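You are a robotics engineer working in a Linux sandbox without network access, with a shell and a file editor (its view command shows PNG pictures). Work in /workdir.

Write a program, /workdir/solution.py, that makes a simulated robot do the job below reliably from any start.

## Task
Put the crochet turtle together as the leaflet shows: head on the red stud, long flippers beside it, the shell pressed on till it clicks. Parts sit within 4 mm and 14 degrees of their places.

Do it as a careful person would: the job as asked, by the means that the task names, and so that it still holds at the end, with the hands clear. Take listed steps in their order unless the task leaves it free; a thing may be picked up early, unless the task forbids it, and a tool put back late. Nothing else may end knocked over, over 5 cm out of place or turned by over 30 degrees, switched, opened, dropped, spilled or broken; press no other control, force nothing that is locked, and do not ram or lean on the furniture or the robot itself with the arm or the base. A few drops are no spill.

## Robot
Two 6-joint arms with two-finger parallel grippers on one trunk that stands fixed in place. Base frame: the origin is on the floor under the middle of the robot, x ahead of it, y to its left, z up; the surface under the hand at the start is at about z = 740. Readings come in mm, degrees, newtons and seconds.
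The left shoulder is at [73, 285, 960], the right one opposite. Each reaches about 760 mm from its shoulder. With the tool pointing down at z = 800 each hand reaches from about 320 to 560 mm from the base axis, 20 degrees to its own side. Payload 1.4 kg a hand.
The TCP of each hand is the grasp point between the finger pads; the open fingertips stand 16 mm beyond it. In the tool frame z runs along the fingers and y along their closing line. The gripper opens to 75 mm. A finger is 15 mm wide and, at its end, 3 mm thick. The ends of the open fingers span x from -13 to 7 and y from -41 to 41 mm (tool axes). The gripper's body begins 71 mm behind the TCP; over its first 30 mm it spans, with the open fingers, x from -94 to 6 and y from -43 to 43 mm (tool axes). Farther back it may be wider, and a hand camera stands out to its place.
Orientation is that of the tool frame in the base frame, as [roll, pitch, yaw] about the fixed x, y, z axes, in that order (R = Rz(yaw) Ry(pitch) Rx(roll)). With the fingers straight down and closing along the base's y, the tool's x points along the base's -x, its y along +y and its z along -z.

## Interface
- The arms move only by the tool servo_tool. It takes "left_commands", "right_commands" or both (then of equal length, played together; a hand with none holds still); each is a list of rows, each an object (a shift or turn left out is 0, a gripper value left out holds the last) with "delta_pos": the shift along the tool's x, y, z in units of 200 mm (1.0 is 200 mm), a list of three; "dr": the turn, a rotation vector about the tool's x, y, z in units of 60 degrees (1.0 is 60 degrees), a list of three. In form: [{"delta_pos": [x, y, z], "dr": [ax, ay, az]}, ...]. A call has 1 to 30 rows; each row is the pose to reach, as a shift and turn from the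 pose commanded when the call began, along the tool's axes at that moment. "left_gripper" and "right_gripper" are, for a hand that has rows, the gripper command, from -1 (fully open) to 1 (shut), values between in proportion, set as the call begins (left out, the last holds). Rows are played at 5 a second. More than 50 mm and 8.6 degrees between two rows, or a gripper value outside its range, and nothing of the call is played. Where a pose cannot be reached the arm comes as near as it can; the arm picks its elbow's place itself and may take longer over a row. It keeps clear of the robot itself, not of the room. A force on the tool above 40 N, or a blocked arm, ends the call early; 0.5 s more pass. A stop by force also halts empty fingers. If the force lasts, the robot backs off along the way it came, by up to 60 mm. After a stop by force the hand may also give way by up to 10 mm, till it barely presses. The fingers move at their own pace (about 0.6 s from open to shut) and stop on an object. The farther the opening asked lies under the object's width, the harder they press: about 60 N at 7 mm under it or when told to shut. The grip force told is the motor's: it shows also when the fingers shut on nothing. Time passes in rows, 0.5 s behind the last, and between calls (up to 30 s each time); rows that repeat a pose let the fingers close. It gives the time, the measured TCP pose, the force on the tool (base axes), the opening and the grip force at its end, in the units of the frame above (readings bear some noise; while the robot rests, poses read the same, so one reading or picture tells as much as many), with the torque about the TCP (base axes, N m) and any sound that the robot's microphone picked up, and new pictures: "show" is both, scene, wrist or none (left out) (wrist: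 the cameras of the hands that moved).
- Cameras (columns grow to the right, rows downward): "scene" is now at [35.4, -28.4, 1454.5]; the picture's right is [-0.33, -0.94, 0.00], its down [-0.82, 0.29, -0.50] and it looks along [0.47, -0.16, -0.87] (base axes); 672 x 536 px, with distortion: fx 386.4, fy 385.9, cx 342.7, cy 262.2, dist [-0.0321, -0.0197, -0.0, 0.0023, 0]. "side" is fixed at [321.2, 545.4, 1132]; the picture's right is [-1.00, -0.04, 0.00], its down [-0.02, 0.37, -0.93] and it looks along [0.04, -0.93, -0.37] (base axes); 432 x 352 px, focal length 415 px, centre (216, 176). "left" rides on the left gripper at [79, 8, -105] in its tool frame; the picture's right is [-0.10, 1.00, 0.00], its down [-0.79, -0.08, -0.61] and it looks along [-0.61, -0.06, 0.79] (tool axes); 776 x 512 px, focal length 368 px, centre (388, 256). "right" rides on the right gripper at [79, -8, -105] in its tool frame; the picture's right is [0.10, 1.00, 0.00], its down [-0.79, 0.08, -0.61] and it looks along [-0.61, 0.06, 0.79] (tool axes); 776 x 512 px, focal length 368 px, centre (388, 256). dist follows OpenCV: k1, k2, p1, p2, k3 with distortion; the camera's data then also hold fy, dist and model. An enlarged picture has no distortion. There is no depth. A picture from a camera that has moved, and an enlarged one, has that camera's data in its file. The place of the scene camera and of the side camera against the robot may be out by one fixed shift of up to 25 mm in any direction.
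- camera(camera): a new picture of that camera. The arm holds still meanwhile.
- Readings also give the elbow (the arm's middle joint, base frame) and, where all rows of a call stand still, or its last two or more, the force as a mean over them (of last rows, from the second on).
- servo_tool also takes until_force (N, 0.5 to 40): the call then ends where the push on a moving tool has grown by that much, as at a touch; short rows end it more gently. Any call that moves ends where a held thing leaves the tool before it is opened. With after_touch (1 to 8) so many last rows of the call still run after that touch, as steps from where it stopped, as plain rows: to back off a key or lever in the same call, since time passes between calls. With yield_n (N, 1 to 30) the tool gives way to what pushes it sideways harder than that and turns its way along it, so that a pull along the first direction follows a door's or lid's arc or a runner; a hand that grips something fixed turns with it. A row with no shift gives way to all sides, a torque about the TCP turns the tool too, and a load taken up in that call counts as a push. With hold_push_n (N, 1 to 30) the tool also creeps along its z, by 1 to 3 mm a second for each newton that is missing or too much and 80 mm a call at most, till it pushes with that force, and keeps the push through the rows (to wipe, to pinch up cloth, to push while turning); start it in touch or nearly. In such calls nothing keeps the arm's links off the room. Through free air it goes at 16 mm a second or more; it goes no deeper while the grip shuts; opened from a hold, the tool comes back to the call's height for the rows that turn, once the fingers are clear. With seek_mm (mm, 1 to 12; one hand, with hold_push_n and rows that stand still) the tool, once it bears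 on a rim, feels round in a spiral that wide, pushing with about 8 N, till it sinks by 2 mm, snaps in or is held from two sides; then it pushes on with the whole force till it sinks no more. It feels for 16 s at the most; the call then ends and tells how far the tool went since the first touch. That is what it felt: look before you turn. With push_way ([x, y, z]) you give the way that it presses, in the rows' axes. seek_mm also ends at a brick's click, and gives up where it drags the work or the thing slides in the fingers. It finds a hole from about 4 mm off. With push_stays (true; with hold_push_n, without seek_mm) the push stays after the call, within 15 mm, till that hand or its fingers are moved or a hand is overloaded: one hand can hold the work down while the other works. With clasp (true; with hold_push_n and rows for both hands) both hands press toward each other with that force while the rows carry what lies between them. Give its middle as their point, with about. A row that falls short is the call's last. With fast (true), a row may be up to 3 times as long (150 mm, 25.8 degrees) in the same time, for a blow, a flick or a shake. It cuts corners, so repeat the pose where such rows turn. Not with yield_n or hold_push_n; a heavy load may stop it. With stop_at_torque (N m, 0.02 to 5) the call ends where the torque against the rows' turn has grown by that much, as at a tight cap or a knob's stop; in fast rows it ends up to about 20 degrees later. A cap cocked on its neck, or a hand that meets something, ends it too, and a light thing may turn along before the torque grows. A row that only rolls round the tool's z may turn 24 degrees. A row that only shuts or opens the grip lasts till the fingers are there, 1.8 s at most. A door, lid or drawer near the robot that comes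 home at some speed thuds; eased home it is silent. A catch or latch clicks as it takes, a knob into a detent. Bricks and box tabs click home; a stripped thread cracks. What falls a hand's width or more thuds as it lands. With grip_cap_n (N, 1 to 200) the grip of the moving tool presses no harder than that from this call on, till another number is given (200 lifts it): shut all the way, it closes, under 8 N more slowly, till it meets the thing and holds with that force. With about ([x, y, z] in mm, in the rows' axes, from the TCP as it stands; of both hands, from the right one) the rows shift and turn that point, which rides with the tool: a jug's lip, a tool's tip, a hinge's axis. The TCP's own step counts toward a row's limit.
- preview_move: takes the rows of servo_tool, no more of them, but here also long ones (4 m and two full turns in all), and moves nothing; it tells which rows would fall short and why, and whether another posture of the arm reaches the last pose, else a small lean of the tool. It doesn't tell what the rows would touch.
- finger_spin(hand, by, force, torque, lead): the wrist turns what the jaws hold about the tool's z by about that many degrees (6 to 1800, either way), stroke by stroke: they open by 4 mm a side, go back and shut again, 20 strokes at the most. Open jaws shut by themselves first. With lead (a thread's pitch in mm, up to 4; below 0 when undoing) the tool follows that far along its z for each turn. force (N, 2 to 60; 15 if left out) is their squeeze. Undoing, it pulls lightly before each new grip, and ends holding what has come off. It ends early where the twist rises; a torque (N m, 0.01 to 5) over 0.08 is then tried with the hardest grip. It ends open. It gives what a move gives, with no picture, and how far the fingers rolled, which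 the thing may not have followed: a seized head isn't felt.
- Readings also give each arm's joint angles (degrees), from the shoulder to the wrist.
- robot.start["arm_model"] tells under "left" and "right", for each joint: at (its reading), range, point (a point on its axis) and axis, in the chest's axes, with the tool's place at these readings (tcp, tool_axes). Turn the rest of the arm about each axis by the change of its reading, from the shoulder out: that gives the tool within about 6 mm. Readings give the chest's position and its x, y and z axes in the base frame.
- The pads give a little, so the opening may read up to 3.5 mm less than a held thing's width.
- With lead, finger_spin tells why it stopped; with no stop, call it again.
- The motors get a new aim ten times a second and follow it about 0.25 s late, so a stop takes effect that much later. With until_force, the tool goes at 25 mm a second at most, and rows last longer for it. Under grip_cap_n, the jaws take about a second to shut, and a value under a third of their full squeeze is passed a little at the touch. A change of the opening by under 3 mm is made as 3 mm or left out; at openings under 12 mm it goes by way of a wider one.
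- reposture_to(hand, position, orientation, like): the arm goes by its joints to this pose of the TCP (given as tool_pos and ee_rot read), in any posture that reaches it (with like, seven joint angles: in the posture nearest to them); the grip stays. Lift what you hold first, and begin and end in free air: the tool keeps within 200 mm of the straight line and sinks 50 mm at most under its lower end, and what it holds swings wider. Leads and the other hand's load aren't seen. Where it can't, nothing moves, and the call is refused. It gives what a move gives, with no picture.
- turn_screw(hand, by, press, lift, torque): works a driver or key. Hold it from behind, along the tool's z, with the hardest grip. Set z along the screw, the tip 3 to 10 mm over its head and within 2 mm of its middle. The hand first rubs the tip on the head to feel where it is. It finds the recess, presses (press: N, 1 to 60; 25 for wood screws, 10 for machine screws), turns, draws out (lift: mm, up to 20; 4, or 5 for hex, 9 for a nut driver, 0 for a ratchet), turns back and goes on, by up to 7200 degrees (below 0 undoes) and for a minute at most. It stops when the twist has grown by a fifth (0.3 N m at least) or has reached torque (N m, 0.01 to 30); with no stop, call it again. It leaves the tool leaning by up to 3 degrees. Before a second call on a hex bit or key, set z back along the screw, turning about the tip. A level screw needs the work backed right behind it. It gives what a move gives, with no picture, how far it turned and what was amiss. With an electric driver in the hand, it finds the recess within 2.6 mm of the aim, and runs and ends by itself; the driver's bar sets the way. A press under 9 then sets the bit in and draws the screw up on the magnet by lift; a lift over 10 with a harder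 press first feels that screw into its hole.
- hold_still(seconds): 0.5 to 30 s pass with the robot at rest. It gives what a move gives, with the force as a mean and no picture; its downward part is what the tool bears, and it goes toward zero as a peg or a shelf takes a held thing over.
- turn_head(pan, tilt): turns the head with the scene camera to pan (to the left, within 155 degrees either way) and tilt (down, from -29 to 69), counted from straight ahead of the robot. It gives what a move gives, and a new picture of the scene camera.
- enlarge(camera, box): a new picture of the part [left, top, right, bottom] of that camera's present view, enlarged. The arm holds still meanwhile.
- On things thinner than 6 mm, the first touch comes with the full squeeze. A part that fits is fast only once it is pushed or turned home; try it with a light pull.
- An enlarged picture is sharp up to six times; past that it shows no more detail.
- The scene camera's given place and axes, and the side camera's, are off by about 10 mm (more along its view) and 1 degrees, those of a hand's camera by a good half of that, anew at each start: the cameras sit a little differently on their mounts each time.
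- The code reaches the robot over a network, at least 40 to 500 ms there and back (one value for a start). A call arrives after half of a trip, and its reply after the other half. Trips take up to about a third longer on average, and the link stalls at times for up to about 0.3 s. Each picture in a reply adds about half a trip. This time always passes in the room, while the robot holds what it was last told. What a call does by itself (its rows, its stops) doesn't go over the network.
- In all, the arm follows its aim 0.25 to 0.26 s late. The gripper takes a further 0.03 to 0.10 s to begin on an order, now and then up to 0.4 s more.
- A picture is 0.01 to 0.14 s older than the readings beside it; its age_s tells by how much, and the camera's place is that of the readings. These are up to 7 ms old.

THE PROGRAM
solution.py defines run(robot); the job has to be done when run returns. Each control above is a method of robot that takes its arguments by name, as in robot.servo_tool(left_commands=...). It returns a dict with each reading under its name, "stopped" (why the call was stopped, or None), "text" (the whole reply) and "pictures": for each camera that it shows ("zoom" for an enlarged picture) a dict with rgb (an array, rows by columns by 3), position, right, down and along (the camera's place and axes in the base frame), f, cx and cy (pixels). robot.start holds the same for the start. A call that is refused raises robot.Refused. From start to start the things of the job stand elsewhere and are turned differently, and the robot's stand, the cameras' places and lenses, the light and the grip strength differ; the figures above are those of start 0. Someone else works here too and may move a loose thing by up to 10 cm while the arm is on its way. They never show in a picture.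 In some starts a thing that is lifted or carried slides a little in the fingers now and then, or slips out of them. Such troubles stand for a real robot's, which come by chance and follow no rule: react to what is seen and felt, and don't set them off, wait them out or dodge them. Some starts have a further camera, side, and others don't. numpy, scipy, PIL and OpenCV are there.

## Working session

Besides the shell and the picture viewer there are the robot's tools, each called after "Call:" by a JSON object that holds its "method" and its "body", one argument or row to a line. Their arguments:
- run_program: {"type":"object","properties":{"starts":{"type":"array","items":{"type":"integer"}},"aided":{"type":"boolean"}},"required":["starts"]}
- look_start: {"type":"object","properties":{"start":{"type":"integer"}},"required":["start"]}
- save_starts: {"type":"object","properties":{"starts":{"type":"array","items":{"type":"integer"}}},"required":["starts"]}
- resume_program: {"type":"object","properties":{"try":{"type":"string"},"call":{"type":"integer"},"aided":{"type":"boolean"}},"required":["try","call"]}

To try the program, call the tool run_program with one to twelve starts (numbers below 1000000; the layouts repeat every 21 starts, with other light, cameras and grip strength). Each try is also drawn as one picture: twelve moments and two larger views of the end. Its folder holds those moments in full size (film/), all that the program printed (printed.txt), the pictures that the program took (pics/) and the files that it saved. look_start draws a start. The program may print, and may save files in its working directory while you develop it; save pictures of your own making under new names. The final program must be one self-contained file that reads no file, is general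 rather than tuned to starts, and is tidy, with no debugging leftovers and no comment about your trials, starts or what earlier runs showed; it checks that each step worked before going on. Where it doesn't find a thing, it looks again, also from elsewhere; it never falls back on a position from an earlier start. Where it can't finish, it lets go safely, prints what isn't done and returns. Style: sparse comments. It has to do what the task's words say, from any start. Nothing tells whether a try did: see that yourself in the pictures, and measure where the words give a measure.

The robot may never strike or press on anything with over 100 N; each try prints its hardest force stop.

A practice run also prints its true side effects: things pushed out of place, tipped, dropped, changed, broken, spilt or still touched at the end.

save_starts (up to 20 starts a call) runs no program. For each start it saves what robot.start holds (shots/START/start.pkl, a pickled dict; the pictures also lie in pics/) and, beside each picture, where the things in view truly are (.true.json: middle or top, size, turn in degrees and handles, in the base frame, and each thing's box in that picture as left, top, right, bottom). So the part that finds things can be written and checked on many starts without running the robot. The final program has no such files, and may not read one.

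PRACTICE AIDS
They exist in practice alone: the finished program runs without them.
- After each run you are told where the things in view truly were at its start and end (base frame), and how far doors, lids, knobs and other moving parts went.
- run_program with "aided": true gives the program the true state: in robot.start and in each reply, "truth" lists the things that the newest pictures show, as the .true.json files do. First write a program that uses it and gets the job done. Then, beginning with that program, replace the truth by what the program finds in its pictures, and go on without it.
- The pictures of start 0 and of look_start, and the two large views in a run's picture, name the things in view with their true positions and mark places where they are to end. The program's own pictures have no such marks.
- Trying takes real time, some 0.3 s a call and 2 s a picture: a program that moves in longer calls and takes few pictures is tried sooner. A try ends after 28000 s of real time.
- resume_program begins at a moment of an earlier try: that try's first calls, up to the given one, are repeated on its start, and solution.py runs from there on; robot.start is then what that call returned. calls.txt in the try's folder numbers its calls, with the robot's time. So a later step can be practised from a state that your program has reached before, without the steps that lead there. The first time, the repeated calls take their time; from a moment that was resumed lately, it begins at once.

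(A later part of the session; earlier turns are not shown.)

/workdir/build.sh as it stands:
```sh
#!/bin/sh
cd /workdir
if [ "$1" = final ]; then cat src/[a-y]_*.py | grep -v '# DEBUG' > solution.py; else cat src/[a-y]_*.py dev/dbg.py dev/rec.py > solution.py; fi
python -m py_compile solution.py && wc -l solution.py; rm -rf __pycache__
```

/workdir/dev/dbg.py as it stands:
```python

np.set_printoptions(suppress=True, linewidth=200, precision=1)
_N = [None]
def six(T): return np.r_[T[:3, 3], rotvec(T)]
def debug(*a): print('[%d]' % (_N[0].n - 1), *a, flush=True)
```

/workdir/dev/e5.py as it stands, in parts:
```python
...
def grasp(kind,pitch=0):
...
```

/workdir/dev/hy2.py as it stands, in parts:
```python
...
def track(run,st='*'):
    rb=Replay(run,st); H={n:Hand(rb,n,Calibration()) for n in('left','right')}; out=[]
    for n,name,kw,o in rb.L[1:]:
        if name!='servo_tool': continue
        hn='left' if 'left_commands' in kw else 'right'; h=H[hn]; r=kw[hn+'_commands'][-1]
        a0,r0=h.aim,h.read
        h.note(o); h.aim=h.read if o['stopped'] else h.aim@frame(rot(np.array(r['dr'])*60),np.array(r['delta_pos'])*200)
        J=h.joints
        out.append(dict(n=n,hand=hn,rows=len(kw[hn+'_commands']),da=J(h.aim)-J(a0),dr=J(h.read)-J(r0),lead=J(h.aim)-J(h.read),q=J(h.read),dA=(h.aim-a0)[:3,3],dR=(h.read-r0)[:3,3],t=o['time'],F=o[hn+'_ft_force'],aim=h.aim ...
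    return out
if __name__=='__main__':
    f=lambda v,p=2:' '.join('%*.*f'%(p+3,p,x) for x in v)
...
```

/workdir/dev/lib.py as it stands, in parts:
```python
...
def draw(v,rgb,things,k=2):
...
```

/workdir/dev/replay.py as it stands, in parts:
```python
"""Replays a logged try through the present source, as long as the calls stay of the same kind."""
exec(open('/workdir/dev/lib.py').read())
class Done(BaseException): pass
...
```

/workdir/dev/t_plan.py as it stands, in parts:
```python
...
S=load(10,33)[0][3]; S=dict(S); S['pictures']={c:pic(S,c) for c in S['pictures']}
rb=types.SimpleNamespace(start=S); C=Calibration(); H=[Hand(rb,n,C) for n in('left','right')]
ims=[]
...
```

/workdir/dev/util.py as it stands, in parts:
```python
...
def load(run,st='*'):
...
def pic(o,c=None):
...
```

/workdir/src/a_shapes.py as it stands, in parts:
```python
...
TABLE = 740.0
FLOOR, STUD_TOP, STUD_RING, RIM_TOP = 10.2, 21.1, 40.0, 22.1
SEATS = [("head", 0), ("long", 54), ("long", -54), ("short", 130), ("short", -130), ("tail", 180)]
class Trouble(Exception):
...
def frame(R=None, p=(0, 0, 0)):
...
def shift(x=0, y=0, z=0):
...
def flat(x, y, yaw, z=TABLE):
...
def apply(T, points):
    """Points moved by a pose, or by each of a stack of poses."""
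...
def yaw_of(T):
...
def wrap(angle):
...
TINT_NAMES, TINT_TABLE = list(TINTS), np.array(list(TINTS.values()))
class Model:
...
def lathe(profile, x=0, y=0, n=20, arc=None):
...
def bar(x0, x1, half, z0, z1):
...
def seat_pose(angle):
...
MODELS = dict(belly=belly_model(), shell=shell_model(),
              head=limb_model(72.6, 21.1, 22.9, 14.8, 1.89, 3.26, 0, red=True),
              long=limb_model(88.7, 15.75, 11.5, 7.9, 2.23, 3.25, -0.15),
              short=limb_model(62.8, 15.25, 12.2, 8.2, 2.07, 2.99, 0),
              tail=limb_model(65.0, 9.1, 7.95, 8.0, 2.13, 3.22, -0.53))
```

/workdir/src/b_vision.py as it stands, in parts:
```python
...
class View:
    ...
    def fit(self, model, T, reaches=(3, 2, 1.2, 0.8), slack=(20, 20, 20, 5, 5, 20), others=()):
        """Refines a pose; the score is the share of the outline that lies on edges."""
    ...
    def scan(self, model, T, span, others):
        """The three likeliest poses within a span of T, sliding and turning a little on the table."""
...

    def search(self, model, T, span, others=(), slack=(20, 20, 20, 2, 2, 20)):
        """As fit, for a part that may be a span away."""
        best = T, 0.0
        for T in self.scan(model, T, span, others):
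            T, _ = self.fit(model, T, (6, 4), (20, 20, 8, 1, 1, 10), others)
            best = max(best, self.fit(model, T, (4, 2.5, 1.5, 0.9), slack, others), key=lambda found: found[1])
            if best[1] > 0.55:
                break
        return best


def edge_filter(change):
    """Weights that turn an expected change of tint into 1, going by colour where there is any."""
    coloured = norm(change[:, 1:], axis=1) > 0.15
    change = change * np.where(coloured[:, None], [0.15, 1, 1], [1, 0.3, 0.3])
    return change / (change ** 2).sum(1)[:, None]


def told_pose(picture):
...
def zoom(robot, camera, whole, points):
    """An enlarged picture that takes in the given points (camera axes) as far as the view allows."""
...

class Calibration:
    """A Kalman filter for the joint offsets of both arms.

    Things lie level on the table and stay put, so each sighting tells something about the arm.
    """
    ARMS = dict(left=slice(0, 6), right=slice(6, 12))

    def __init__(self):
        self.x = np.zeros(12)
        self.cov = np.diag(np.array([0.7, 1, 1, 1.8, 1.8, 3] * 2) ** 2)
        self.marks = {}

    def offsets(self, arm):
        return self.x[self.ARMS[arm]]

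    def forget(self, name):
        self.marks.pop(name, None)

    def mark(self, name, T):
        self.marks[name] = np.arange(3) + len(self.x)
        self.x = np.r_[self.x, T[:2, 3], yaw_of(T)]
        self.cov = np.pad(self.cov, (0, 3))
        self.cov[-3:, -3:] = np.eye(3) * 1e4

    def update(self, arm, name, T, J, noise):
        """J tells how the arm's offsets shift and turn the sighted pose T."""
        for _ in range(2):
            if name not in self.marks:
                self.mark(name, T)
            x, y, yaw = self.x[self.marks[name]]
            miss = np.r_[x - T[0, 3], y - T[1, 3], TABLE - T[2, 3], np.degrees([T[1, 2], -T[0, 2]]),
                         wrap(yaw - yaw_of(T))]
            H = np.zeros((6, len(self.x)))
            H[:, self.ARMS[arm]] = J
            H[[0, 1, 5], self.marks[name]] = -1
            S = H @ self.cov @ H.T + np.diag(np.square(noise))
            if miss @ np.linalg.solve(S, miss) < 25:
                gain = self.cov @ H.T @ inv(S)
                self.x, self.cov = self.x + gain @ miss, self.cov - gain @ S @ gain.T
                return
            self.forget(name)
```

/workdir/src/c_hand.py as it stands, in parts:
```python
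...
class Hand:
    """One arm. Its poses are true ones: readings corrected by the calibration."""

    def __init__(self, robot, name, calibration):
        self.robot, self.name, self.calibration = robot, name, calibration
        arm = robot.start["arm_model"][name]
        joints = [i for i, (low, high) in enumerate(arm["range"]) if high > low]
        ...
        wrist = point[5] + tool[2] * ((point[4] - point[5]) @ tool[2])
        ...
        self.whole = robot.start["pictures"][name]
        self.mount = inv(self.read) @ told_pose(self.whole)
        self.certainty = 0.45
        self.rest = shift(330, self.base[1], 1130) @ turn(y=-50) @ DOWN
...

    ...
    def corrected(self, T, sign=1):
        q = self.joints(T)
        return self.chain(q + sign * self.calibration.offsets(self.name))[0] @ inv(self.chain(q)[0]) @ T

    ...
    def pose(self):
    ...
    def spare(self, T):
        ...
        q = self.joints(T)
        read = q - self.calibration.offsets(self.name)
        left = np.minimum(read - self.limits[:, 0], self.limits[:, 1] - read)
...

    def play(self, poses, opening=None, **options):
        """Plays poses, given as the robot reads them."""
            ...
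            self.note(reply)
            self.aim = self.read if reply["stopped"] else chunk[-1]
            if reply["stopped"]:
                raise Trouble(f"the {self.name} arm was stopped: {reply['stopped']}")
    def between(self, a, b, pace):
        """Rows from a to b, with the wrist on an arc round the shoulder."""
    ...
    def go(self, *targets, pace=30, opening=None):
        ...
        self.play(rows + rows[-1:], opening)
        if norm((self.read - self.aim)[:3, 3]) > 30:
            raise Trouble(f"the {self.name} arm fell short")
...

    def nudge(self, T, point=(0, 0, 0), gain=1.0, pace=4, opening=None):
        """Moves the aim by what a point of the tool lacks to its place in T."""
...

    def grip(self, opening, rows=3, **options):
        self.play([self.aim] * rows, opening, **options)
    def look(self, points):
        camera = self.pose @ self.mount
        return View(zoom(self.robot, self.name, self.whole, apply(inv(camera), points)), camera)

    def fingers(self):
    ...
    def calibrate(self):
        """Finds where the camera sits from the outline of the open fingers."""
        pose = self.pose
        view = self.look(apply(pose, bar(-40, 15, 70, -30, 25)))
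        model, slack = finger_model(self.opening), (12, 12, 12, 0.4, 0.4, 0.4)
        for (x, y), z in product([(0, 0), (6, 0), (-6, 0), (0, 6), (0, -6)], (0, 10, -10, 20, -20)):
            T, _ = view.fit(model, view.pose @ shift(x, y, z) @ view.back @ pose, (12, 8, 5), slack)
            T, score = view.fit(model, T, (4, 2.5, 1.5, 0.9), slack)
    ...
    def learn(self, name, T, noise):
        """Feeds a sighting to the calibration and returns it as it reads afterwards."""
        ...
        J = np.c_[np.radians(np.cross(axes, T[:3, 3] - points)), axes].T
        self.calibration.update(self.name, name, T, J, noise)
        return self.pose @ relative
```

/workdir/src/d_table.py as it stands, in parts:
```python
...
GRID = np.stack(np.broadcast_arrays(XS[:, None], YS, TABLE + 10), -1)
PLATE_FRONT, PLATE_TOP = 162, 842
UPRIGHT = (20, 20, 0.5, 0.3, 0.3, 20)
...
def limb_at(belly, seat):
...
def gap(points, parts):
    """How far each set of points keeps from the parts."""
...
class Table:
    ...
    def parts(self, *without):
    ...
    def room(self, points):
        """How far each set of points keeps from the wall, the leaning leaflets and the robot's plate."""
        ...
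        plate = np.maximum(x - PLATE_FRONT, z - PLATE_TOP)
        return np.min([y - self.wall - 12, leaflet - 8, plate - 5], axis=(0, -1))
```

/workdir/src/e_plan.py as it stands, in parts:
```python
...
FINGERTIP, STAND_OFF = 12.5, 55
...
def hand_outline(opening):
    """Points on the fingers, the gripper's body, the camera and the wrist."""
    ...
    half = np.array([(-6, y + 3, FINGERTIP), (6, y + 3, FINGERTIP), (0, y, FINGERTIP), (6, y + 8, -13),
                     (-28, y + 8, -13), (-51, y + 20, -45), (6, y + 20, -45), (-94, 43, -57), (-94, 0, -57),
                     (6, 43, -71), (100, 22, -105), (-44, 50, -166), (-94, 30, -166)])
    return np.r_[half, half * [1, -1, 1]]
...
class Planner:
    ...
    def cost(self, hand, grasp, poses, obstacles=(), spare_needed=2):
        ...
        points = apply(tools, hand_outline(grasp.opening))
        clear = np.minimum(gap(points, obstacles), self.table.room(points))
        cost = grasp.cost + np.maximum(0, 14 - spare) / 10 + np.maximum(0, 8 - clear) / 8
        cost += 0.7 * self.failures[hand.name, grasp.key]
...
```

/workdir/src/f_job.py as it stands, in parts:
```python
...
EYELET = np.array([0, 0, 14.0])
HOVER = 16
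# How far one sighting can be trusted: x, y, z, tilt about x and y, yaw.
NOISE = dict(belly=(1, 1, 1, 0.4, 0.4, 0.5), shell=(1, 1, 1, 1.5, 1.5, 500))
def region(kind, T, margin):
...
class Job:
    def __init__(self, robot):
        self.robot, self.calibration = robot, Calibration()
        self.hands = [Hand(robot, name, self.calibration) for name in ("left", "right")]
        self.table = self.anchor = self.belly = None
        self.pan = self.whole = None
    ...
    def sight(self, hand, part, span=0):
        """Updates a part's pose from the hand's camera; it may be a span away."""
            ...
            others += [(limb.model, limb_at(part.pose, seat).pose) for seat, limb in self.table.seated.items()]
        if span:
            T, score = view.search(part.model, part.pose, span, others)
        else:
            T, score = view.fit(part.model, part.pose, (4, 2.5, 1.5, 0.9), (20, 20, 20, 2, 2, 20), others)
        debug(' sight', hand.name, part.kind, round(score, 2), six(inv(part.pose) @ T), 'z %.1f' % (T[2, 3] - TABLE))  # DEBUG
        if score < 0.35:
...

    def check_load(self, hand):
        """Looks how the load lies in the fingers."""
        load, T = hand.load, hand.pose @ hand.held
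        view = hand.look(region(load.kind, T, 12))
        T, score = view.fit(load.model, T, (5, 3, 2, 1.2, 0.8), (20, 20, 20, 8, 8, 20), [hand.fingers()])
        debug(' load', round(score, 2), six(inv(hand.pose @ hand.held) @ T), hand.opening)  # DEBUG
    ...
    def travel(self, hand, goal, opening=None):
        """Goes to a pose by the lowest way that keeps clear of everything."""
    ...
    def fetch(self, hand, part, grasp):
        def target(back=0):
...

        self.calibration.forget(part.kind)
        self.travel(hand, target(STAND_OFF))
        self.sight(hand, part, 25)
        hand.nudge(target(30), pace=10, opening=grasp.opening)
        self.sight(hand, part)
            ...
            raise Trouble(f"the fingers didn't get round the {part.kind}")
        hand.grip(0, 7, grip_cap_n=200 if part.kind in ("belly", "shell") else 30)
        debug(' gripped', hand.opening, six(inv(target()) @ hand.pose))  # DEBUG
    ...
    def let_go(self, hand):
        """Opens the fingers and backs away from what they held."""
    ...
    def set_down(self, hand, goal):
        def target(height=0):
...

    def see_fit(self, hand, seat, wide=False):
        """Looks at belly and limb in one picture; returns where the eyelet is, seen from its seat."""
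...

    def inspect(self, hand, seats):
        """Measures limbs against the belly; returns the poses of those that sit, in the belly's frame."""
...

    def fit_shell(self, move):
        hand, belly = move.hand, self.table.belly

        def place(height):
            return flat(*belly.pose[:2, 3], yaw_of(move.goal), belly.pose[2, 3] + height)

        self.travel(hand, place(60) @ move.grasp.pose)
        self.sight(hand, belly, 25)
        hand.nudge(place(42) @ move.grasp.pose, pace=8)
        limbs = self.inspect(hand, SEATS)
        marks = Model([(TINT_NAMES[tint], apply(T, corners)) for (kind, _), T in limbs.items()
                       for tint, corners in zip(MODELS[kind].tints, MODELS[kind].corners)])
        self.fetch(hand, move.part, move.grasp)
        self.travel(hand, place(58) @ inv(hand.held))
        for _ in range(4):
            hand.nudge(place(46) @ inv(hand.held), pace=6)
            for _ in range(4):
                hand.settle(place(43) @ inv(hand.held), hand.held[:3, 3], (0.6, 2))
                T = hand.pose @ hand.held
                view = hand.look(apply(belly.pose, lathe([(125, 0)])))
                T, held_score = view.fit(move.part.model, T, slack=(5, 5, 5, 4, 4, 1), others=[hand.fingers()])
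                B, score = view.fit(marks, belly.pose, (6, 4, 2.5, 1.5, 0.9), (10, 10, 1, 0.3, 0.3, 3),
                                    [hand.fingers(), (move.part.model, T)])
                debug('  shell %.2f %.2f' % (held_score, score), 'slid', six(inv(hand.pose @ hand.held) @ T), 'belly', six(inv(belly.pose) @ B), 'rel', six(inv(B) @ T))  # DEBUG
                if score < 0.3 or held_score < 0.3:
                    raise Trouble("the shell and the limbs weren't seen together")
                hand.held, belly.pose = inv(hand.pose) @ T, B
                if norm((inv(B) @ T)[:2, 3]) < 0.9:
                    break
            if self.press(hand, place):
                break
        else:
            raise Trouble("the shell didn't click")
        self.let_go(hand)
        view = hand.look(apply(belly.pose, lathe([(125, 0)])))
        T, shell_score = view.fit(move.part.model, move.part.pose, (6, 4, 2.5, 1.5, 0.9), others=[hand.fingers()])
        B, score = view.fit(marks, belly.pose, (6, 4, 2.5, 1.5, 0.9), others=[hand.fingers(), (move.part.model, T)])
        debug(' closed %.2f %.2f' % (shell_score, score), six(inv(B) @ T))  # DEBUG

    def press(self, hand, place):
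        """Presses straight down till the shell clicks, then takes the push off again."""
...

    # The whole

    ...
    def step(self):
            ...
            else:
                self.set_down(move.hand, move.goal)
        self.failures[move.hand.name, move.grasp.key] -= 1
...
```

View /workdir/v/s.png

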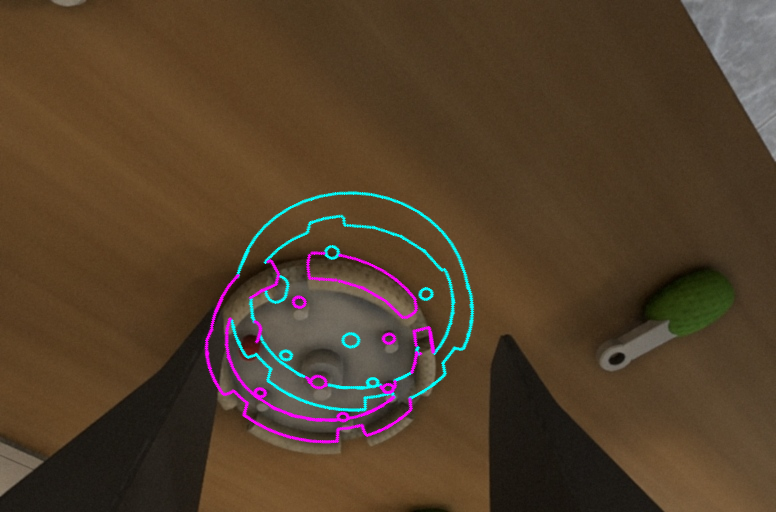

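```bash
cd /workdir; export OMP_NUM_THREADS=1 OPENBLAS_NUM_THREADS=1; cat >> dev/dbg.py <<'EOF'
import pickle as _pk
_fit, _ff = View.fit, open('fits.pkl', 'wb')
def _name(m): return next((k for k, v in MODELS.items() if v is m), 'fingers' if len(m.corners) == 4 else 'marks')
def _logfit(self, model, T, *a, **k):
    r = _fit(self, model, T, *a, **k)
    _pk.dump((_N[0].n - 1, self.pose, _name(model), T, r[0], r[1]), _ff); _ff.flush()
    return r
View.fit = _logfit
EOF
cat > dev/show.py <<'EOF'
"""python dev/show.py run start n1 n2 ... : the last fit of each model drawn on those pictures"""
exec(open('/workdir/dev/lib.py').read())
def fits(run,st):
    out=[]
    with open(glob.glob(f'/workdir/runs/{int(run):03d}_start{st}/fits.pkl')[0],'rb') as f:
        while True:
            try: out.append(pickle.load(f))
            except EOFError: return out
if __name__=='__main__':
    L=load(sys.argv[1],sys.argv[2]); F=fits(sys.argv[1],sys.argv[2]); ims=[]
    for a in sys.argv[3:]:
        n=int(a.rstrip('p')); p=pic(L[n][3]); fs=[f for f in F if f[0]==n and f[2] in MODELS]; im=np.ascontiguousarray(p['rgb'][...,::-1])
        if fs and not a.endswith('p'):
            keep=[f for i,f in enumerate(fs) if not any(g[2]==f[2] and norm((g[4]-f[4])[:3,3])<25 for g in fs[i+1:])]
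            keep=[f for f in keep if np.allclose(f[1],fs[-1][1])]
            im=draw(View(p,fs[-1][1]),p['rgb'],[(MODELS[f[2]],f[4]) for f in keep],1)
        im=cv2.resize(im,(776,512)); cv2.putText(im,a,(4,16),0,.6,(0,255,255),1); ims.append(im)
    if len(ims)%2 and len(ims)>1: ims.append(ims[0]*0)
    cv2.imwrite('v/s.png',np.vstack([np.hstack(ims[i:i+2]) for i in range(0,len(ims),2)]))
EOF
cat > /tmp/a.py <<'EOF'
exec(open('/workdir/dev/lib.py').read())
import re
D=pickle.load(open('runs/013_start33/prev.pkl','rb')); last=None
for hn,op,y,roll,psi,z,P,t in D:
    m=re.search(r'\(row (\d+): ([^;]*); short by ([\d.]+)',t)
    if (hn,op,y)!=last: print(); print(hn[0],op,'%4d'%y,end=' |'); last=hn,op,y
    if not m: print('    none    ',end=''); continue
    r=int(m[1])-1
    if 'body' not in m[2] or r<5: print('  %-10s'%(str(r)+m[2][-7:]),end=''); continue
    T=shift(float(m[3]))@P[r]; p=apply(T,hand_outline(op)); d=np.hypot(np.maximum(p[:,0]-162,0),np.maximum(p[:,2]-842,0))
    print(' %3d d%2d p%-2d '%(T[0,3],d.min(),d.argmin()%13),end='')
EOF
python /tmp/a.py
```

```text
l 75  200 | 272 d16 p7   256 d22 p5   236 d11 p5   229 d15 p5   222 d 7 p6   217 d12 p3   202 d 5 p6   198 d 7 p3   195 d19 p10  170 d 1 p3   204 d 4 p6   203 d10 p3   224 d 6 p6   221 d14 p3  
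l 75  -60 | 270 d 5 p7   251 d27 p8   271 d15 p7   256 d22 p5   234 d10 p5   228 d15 p5   223 d 6 p6   219 d13 p3   205 d 5 p6   202 d 9 p3   170 d 1 p6   170 d 1 p3   204 d 3 p6   202 d 8 p3  
l 42  200 | 258 d 2 p7   243 d22 p5   219 d 5 p7   213 d15 p5   208 d 5 p9   203 d12 p3   193 d 4 p9   191 d 9 p3   195 d19 p10  170 d 1 p3   194 d 2 p9   193 d 9 p3   208 d 3 p9   205 d13 p3  
l 42  -60 | 266 d 1 p7   246 d27 p8   257 d 1 p7   242 d21 p5   217 d 4 p7   212 d15 p5   208 d 4 p9   204 d13 p3   195 d 3 p9   192 d 8 p3   170 d 1 p9   170 d 1 p3   193 d 1 p9   193 d 9 p3  
r 75 -330 | 253 d18 p7   242 d17 p5   225 d 5 p6   222 d14 p3   207 d 3 p6   207 d11 p3   204 d19 p10  221 d45 p3   191 d 3 p6   189 d 5 p3   218 d 5 p6   215 d12 p3   227 d 7 p6   223 d15 p6  
r 75 -200 | 224 d 6 p6   220 d13 p3   204 d 4 p6   202 d 9 p3   194 d19 p10  170 d 1 p3   201 d 4 p6   198 d 7 p3   222 d 7 p6   217 d12 p3   235 d10 p5   228 d15 p5   271 d15 p7   256 d22 p5  
r 75  -60 | 212 d 4 p6   210 d11 p3   181 d 2 p6   181 d 4 p3   196 d 4 p6   194 d 7 p3   218 d 5 p6   214 d11 p3   226 d 6 p6   222 d14 p3   263 d17 p7   250 d19 p5   275 d 9 p7   255 d26 p5  
r 75   60 | 204 d 3 p6   202 d 8 p3   170 d 1 p6   170 d 1 p3   205 d 5 p6   202 d 9 p3   223 d 6 p6   219 d13 p3   235 d11 p5   229 d15 p5   271 d15 p7   256 d22 p5   270 d 5 p7   251 d27 p7  
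r 75  130 | 200 d 2 p6   200 d 9 p3   174 d 2 p6    4oulder)    4posture    4oulder)    4posture    4oulder)    4posture    4posture   274 d16 p7   257 d23 p5   269 d 6 p7   247 d27 p7  
r 42 -330 | 237 d 2 p7   227 d17 p5   209 d 3 p9   206 d14 p3   196 d 1 p9   207 d20 p6   204 d19 p10  221 d48 p3   191 d 8 p9   183 d 5 p3   204 d 3 p9   200 d10 p3   210 d 4 p9   207 d15 p6  
r 42 -200 | 208 d 3 p9   204 d12 p3   193 d 1 p9   192 d 8 p3   194 d19 p10  170 d 1 p3   193 d 4 p9   190 d 8 p3   207 d 4 p9   203 d12 p3   219 d 5 p7   212 d15 p5   258 d 2 p7   242 d21 p5  
r 42  -60 | 200 d 3 p9   197 d10 p3   178 d 2 p9   178 d 4 p3   189 d 3 p9   186 d 6 p3   204 d 3 p9   201 d11 p3   211 d 5 p9   207 d15 p6   249 d 3 p7   236 d19 p5   268 d 2 p7   248 d26 p5  
r 42   60 | 193 d 1 p9   193 d 9 p3   170 d 1 p9   170 d 1 p3   195 d 3 p9   192 d 8 p3   208 d 4 p9   204 d13 p3   218 d 5 p7   212 d15 p5   258 d 2 p7   242 d21 p5   266 d 1 p7   246 d27 p7  
r 42  130 | 193 d 3 p9   191 d 8 p3   174 d 3 p9    4oulder)    4posture    4oulder)    4posture    4oulder)    4posture    4posture   261 d 3 p7   245 d23 p5   265 d 2 p7   243 d27 p7  
```

```bash
cd /workdir; export OMP_NUM_THREADS=1 OPENBLAS_NUM_THREADS=1; cat > /tmp/a.py <<'EOF'
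exec(open('/workdir/dev/lib.py').read())
import re
D=pickle.load(open('runs/013_start33/prev.pkl','rb'))
def outl(o):
    y=o/2
    half = np.array([(-6, y + 3, FINGERTIP), (6, y + 3, FINGERTIP), (0, y, FINGERTIP), (6, y + 8, -13),
                     (-28, y + 8, -13), (-40,y+14,-29),(-51, y + 20, -45), (6, y + 20, -45), (-94, 43, -57), (-94, 0, -57),
                     (6, 43, -71), (100, 22, -105), (-44, 50, -166), (-94, 30, -166)])
    return np.r_[half, half * [1, -1, 1]]
for fx,fz in((180,850),(184,850),(180,856)):
  last=None
  for hn,op,y,roll,psi,z,P,t in D:
    if hn=='left': continue
    m=re.search(r'\(row (\d+): ([^;]*); short by ([\d.]+)',t)
    if (hn,op,y)!=last: print(); print(hn[0],op,'%4d'%y,end=' |'); last=hn,op,y
    if not m or 'body' not in m[2] or int(m[1])<6: print('   -',end=''); continue
    T=shift(float(m[3]))@P[int(m[1])-1]; p=apply(T,outl(op)); print(' %3d'%(fx-p[p[:,2]<fz,0].min()),end='')
  print()
EOF
python /tmp/a.py
```

```text
r 75 -330 |   0   0  12   3  14   6  -8 -27  14  12  12   5  10   8
r 75 -200 |  11   4  13   8  -7  16  13  10  10   5   7   7   2 -10
r 75  -60 |  13   6  15  13  13  10  12   6  11   5   0  -5   8 -16
r 75   60 |  14   9  16  16  12   8  11   4   6   5   2 -10  12 -18
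r 75  130 |  15   8  15   -   -   -   -   -   -   -   1 -12  11 -17
r 42 -330 |  15   0  14   3  16  -3 -10 -30   9  12  14   7  13   7
r 42 -200 |  14   5  16   9  -7  16  13   9  13   5  12   6  15  -9
r 42  -60 |  14   7  15  13  14  11  14   6  12   4  14  -5  15 -16
r 42   60 |  16   8  16  16  14   9  13   4  12   6  15  -9  16 -18
r 42  130 |  14   9  14   -   -   -   -   -   -   -  14 -12  15 -16

r 75 -330 |   3   4  16   7  18  10  -4 -23  18  16  16   9  14  12
r 75 -200 |  15   8  17  12  -3  20  17  14  14   9  11  11   6  -6
r 75  -60 |  17  10  19  17  17  14  16  10  15   9   4  -1  12 -12
r 75   60 |  18  13  20  20  16  12  15   8  10   9   6  -6  16 -14
r 75  130 |  19  12  19   -   -   -   -   -   -   -   5  -8  15 -13
r 42 -330 |  19   3  18   7  20   0  -6 -26  13  16  18  11  17  11
r 42 -200 |  18   9  20  13  -3  20  17  13  17   9  16  10  19  -5
r 42  -60 |  18  11  19  17  18  15  18  10  16   8  18  -1  19 -12
r 42   60 |  20  12  20  20  18  13  17   8  16  10  19  -5  20 -14
r 42  130 |  18  13  18   -   -   -   -   -   -   -  18  -8  19 -12

r 75 -330 |   0   0  12   3  14   6  -8 -27  14  12  12   5  10   8
r 75 -200 |  11   4  13   8  -7  16  13  10  10   5   7   7   2 -10
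r 75  -60 |  13   6  15  13  13  10  12   6  11   5   0  -5   8 -16
r 75   60 |  14   9  16  16  12   8  11   4   6   5   2 -10  12 -18
r 75  130 |  15   8  15   -   -   -   -   -   -   -   1 -12  11 -17
r 42 -330 |  15   0  14   3  16  -3 -10 -30   9  12  14   7  13   7
r 42 -200 |  14   5  16   9  -7  16  13   9  13   5  12   6  15  -9
r 42  -60 |  14   7  15  13  14  11  14   6  12   4  14  -5  15 -16
r 42   60 |  16   8  16  16  14   9  13   4  12   6  15  -9  16 -18
r 42  130 |  14   9  14   -   -   -   -   -   -   -  14 -12  15 -16
```

```bash
cd /workdir; export OMP_NUM_THREADS=1 OPENBLAS_NUM_THREADS=1; python - <<'EOF'
def sub(path,*pairs):
    s=open(path).read()
    for a,b in pairs:
        assert s.count(a)==1,(path,a,s.count(a))
        s=s.replace(a,b)
    open(path,'w').write(s)
def cut(path,a,b,new):
    s=open(path).read(); i=s.index(a); j=s.index(b,i); open(path,'w').write(s[:i]+new+s[j:])
open('dev/ed.py','w').write('''def sub(path,*pairs):
    s=open(path).read()
    for a,b in pairs:
        assert s.count(a)==1,(path,a,s.count(a))
        s=s.replace(a,b)
    open(path,'w').write(s)
def cut(path,a,b,new):
    s=open(path).read(); i=s.index(a); j=s.index(b,i); open(path,'w').write(s[:i]+new+s[j:])
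''')
H='src/c_hand.py'
sub(H,('''            self.aim = self.read if reply["stopped"] else chunk[-1]
''','''            self.aim = self.read if reply["stopped"] or "out of reach" in reply["text"] else chunk[-1]
            if "out of reach" in reply["text"]: debug('SHORT', reply["text"][reply["text"].index("out of reach"):][:200])  # DEBUG
'''),('''        if norm((self.read - self.aim)[:3, 3]) > 30:''','''        if norm((self.read - rows[-1])[:3, 3]) > 30:'''),
('''        self.mount = inv(self.read) @ told_pose(self.whole)
''','''        self.mount = self.told_mount = inv(self.read) @ told_pose(self.whole)
'''),
('''        camera = self.pose @ self.mount
        return View(zoom(self.robot, self.name, self.whole, apply(inv(camera), points)), camera)
''','''        picture = zoom(self.robot, self.name, self.whole, apply(inv(self.pose @ self.mount), points))
        self.read = told_pose(picture) @ inv(self.told_mount)
        return View(picture, self.pose @ self.mount)
'''),
('''        pose = self.pose
        view = self.look(apply(pose, bar(-40, 15, 70, -30, 25)))
''','''        view = self.look(apply(self.pose, bar(-40, 15, 70, -30, 25)))
'''),('view.back @ pose,','view.back @ self.pose,'),
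('self.calibration.update(self.name, name, T, J, noise)','self.calibration.update(name, T, J, noise)'),
('def __init__(self, robot, name, calibration):','def __init__(self, robot, name):'),
('self.robot, self.name, self.calibration = robot, name, calibration','self.robot, self.name, self.calibration = robot, name, Calibration()'),
('q + sign * self.calibration.offsets(self.name)','q + sign * self.calibration.offsets'),
('q - self.calibration.offsets(self.name)','q - self.calibration.offsets'))
cut(H,'    def nudge(self','    def grip(self','''    def nudge(self, T, point=(0, 0, 0), pace=4, opening=None):
        """Turns and shifts the aim by what the tool lacks to the pose T, exactly so for one point of it."""
        want = self.corrected(T, -1)
        R = want[:3, :3] @ self.read[:3, :3].T
        goal = frame(R, apply(want, point) - R @ apply(self.read, point)) @ self.aim
        self.play(self.between(self.aim, goal, pace) + [goal], opening)

    def creep(self, step, pace=4):
        goal = shift(*step) @ self.aim
        self.play(self.between(self.aim, goal, pace) + [goal])

    def settle(self, T, point=(0, 0, 0), within=(1, 1), tries=4):
        """Works against the joints' friction till a point of the tool is in place, across and in height."""
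        for _ in range(tries):
            miss = apply(T, point) - apply(self.pose, point)
            if norm(miss) > 25 or norm(miss[:2]) < within[0] and abs(miss[2]) < within[1]:
                break
            self.creep(0.8 * miss)

''')
V='src/b_vision.py'
s=open(V).read(); s=s[:s.index('class Calibration')]+'''class Calibration:
    """A Kalman filter for an arm's joint offsets and the places of the things that its camera has sighted.

    Things lie level on the table and stay put, so each sighting tells something about the arm.
    """

    def __init__(self):
        self.x = np.zeros(6)
        self.cov = np.diag(np.square([0.7, 1, 1, 1.8, 1.8, 3]))
        self.marks = {}

    @property
    def offsets(self):
        return self.x[:6]

    def forget(self, name):
        self.marks.pop(name, None)

    def mark(self, name, T):
        self.marks[name] = np.arange(3) + len(self.x)
        self.x = np.r_[self.x, T[:2, 3], yaw_of(T)]
        self.cov = np.pad(self.cov, (0, 3))
        self.cov[-3:, -3:] = np.eye(3) * 1e4

    def update(self, name, T, J, noise):
        """J tells how the offsets shift and turn the sighted pose T."""
        for _ in range(2):
            if name not in self.marks:
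                self.mark(name, T)
            x, y, yaw = self.x[self.marks[name]]
            miss = np.r_[x - T[0, 3], y - T[1, 3], TABLE - T[2, 3], np.degrees([T[1, 2], -T[0, 2]]),
                         wrap(yaw - yaw_of(T))]
            H = np.pad(J, ((0, 0), (0, len(self.x) - 6)))
            H[[0, 1, 5], self.marks[name]] = -1
            S = H @ self.cov @ H.T + np.diag(np.square(noise))
            if miss @ np.linalg.solve(S, miss) < 25:
                gain = self.cov @ H.T @ inv(S)
                self.x, self.cov = self.x + gain @ miss, self.cov - gain @ S @ gain.T
                return
            self.forget(name)
'''
open(V,'w').write(s)
sub('src/d_table.py',('PLATE_FRONT, PLATE_TOP = 162, 842','PLATE_FRONT, PLATE_TOP = 186, 852'),('leaflet - 8, plate - 5]','leaflet - 8, plate]'))
sub('src/e_plan.py',('''(-28, y + 8, -13), (-51, y + 20, -45), (6, y + 20, -45), (-94, 43, -57), (-94, 0, -57),
                     (6, 43, -71),''','''(-28, y + 8, -13), (-40, y + 14, -29), (-51, y + 20, -45), (6, y + 20, -45), (-70, 30, -39),
                     (-94, 43, -57), (-94, 0, -57), (6, 43, -71),'''),
('''        clear = np.minimum(gap(points, obstacles), self.table.room(points))
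''','''        above = apply(tools @ shift(z=-STAND_OFF), hand_outline(grasp.opening))
        clear = np.min([gap(points, obstacles), self.table.room(points), self.table.room(above)], axis=0)
'''))
J='src/f_job.py'
sub(J,('''        self.robot, self.calibration = robot, Calibration()
        self.hands = [Hand(robot, name, self.calibration) for name in ("left", "right")]''','''        self.robot = robot
        self.hands = [Hand(robot, "left"), Hand(robot, "right")]'''),
('HOVER = 16\n','STUD_TOUCH, PIN_TOUCH = 12, 35\n'),
('''        load, T = hand.load, hand.pose @ hand.held
        view = hand.look(region(load.kind, T, 12))
        T, score = view.fit(load.model, T, (5''','''        load = hand.load
        view = hand.look(region(load.kind, hand.pose @ hand.held, 12))
        T, score = view.fit(load.model, hand.pose @ hand.held, (5'''),
('''        self.calibration.forget(part.kind)
        self.travel(hand, target(STAND_OFF))
        self.sight(hand, part, 25)
''','''        hand.calibration.forget(part.kind)
        self.travel(hand, target(STAND_OFF), max(grasp.opening, 55))
        surveyed = part.pose
        self.sight(hand, part, 30)
        self.register(part, surveyed)
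'''),
('''        self.calibration.forget(part.kind)
        hand.load,''','''        for each in self.hands:
            each.calibration.forget(part.kind)
        hand.load,'''),
('45 if','45 if') if 0 else ('else 30)','else 45)'),
('''    def check_load(self''','''    def register(self, sighted, surveyed):
        """Shifts the other parts as a hand's sighting has shifted this one, and corrects the head camera."""
        self.drift = shift(*(sighted.pose - surveyed)[:2, 3])
        self.anchor = shift(*0.25 * self.drift[:2, 3]) @ self.anchor
        for part in self.table.parts(sighted):
            part.pose = self.drift @ part.pose

    def check_load(self'''),
('self.set_down(move.hand, move.goal)','self.set_down(move.hand, self.drift @ move.goal)'),
('self.table = self.anchor = self.belly = None','self.table = self.anchor = self.drift = self.belly = None'),
)
cut(J,'    def see_fit(self','    def inspect(self','''    def thread(self, hand, place, point, touch, see):
        """Lowers the load till the hole at a point of it slips over a stud or pin that it meets at a height.

        place(height) is the load's pose above its seat. see() refreshes the belly's pose and the load's.
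        """
        def miss():
            return apply(hand.pose @ hand.held, point) - apply(place(0), point)

        for _ in range(3):
            hand.nudge(place(touch + 7) @ inv(hand.held), apply(hand.held, point), pace=6)
            for _ in range(3):
                hand.settle(place(touch + 5) @ inv(hand.held), apply(hand.held, point), (0.8, 2))
                see()
                if norm(miss()[:2]) < 1.3:
                    break
            sink = miss()[2] - touch + 6
            for step in range(16):
                down = np.clip(sink, 0.5, 3.5)
                sink -= down
                probe = np.array([np.cos(1.3 * step), np.sin(1.3 * step)]) * (step > 7)
                hand.creep([*np.clip(probe - miss()[:2], -2, 2), -down])
                debug('   step', miss(), hand.force)  # DEBUG
                if step % 4 == 3 or miss()[2] < touch - 4:
                    see()
                    if miss()[2] < touch - 3.5 and norm(miss()[:2]) < 2.2:
                        return miss
            debug(' MISSED')  # DEBUG
            hand.creep((0, 0, 12))
        raise Trouble(f"the {hand.load.kind} didn't slip into its place")

    def fit_limb(self, hand, seat):
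        belly, limb = self.table.belly, hand.load

        def place(height):
            return belly.pose @ seat_pose(seat[1]) @ shift(z=height)

        def see(span=0):
            view = hand.look(np.r_[apply(place(0), bar(-60, 25, 62 + span / 2, 5, 20)),
                                   region(limb.kind, hand.pose @ hand.held, 4)])
            others = [hand.fingers()] + [(MODELS[at[0]], limb_at(belly.pose, at).pose) for at in self.table.seated]
            T, held_score = view.fit(limb.model, hand.pose @ hand.held, (4, 2.5, 1.5, 0.8), (3, 3, 3, 4, 4, 4),
                                     others + [(belly.model, belly.pose)])
            B, score = view.search(belly.model, belly.pose, span, others + [(limb.model, T)])
            debug('  see %.2f %.2f' % (score, held_score), 'eye', six(inv(B @ seat_pose(seat[1]) @ shift(z=14)) @ T @ shift(z=14)), 'slid', six(inv(hand.pose @ hand.held @ shift(z=14)) @ T @ shift(z=14)), 'belly', six(inv(belly.pose) @ B)[:3])  # DEBUG
            if score < 0.35 or held_score < 0.25:
                raise Trouble(f"the belly and the {limb.kind} weren't seen together")
            hand.held = inv(hand.pose) @ T
            belly.pose = hand.learn("belly", B, NOISE["belly"]) if span else B

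        self.travel(hand, place(34) @ inv(hand.held))
        see(30)
        miss = self.thread(hand, place, EYELET, STUD_TOUCH, see)
        hand.creep((0, 0, -max(miss()[2], 1)), pace=3)
        self.let_go(hand)
        self.table.seated[seat] = limb
        self.table.loose.remove(limb)
        if seat not in self.inspect(hand, [seat]):
            raise Trouble(f"the {seat[0]} doesn't sit in its place")
        self.filled = list(self.table.seated)

''')
cut(J,'    def fit_shell(self','    # The whole','''    def fit_shell(self, move):
        """The shell hides the belly from the hand's camera, so the limbs are measured first, to serve as marks."""
        hand, shell, belly = move.hand, move.part, self.table.belly

        def place(height):
            return flat(*belly.pose[:2, 3], yaw_of(move.goal), belly.pose[2, 3] + height)

        def see(span=0):
            view = hand.look(apply(belly.pose, lathe([(125, 0)])))
            T, held_score = view.fit(shell.model, hand.pose @ hand.held, slack=(5, 5, 5, 4, 4, 1), others=[hand.fingers()])
            B, score = view.search(marks, belly.pose, span, [hand.fingers(), (shell.model, T)], (10, 10, 1, 0.3, 0.3, 3))
            debug('  shell %.2f %.2f' % (held_score, score), 'slid', six(inv(hand.pose @ hand.held) @ T), 'belly', six(inv(belly.pose) @ B), 'rel', six(inv(B) @ T))  # DEBUG
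            if score < 0.3 or held_score < 0.3:
                raise Trouble("the shell and the limbs weren't seen together")
            hand.held, belly.pose = inv(hand.pose) @ T, B

        self.travel(hand, place(60) @ move.grasp.pose)
        surveyed = belly.pose
        self.sight(hand, belly, 30)
        self.register(belly, surveyed)
        hand.nudge(place(42) @ move.grasp.pose, pace=8)
        limbs, sighted = self.inspect(hand, SEATS), belly.pose
        marks = Model([(TINT_NAMES[tint], apply(T, corners)) for (kind, _), T in limbs.items()
                       for tint, corners in zip(MODELS[kind].tints, MODELS[kind].corners)])
        self.fetch(hand, shell, move.grasp)
        belly.pose = sighted
        self.travel(hand, place(58) @ inv(hand.held))
        see(15)
        lead = (hand.aim - hand.read)[:3, 3]
        clicked = self.press(hand, self.thread(hand, place, np.zeros(3), PIN_TOUCH, see), lead)
        self.let_go(hand)
        view = hand.look(apply(belly.pose, lathe([(125, 0)])))
        T, shell_score = view.search(shell.model, place(RIM_TOP), 10, [hand.fingers()])
        B, score = view.search(marks, belly.pose, 10, [hand.fingers(), (shell.model, T)])
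        debug(' closed %.2f %.2f' % (shell_score, score), six(inv(B) @ T))  # DEBUG
        if not clicked:
            raise Trouble("the shell didn't click")

    def press(self, hand, miss, lead):
        """Presses the shell down till it clicks, then takes the push off again."""
        try:
            for _ in range(22):
                guided = miss()[2] > RIM_TOP + 3
                hand.creep([*-0.7 * miss()[:2] * guided, -4 if guided else -6])
                debug('  press', miss(), hand.force, hand.heard)  # DEBUG
                if hand.heard or hand.force[2] > 34:
                    break
        except Trouble:
            return bool(hand.heard)
        clicked = bool(hand.heard)
        hand.creep((0, 0, (hand.read - hand.aim)[2, 3] + lead[2]), pace=12)
        return clicked

''')
sub(J,('''        if span:
            T, score = view.search(part.model, part.pose, span, others)
        else:
            T, score = view.fit(part.model, part.pose, (4, 2.5, 1.5, 0.9), (20, 20, 20, 2, 2, 20), others)
''','''        T, score = view.search(part.model, part.pose, span, others)
'''))
cut(V,'    def search(self','def edge_filter','''    def search(self, model, T, span, others=(), slack=(20, 20, 20, 2, 2, 20)):
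        """As fit, for a part that may be a span away."""
        best = T, 0.0
        for T in self.scan(model, T, span, others) if span else [T]:
            if span:
                T, _ = self.fit(model, T, (6, 4), np.minimum(slack, (20, 20, 8, 1, 1, 10)), others)
            best = max(best, self.fit(model, T, (4, 2.5, 1.5, 0.9), slack, others), key=lambda found: found[1])
            if best[1] > 0.55:
                break
        return best


''')
sub('dev/t_plan.py',('C=Calibration(); H=[Hand(rb,n,C)','H=[Hand(rb,n)'))
sub('dev/hy2.py',('Hand(rb,n,Calibration())','Hand(rb,n)'))
EOF
python dev/t_plan.py 24 31 32 33 39 && ./build.sh
```

```text
24 12 17s  r:bel[ 378. -120.  -32.] r:hear r:HEA l:lonr r:LON r:lonr r:LON r:SHO l:SHO l:tair r:TAI r:SHE
31 10 10s  r:hear l:HEA r:lonr r:LON r:LON r:SHO r:SHO l:tai r:TAI r:SHE
32 13 19s  r:bel[ 374. -120.  -32.] r:lon r:hea(15, 0) r:HEA r:LON r:LON l:shor r:SHO l:shor(30, 0) l:SHO l:tair r:TAI r:SHE
33 11 14s  l:bel[398. -40. -80.] r:HEA r:LON l:LON l:shor l:SHO l:shor r:SHO l:tai r:TAI r:SHE
39 11 18s  r:tai r:bel[ 382. -160.  128.] r:HEA l:LON r:LON l:sho(-15, -12) r:SHO r:shor r:SHO r:TAI r:SHE
1267 solution.py
```

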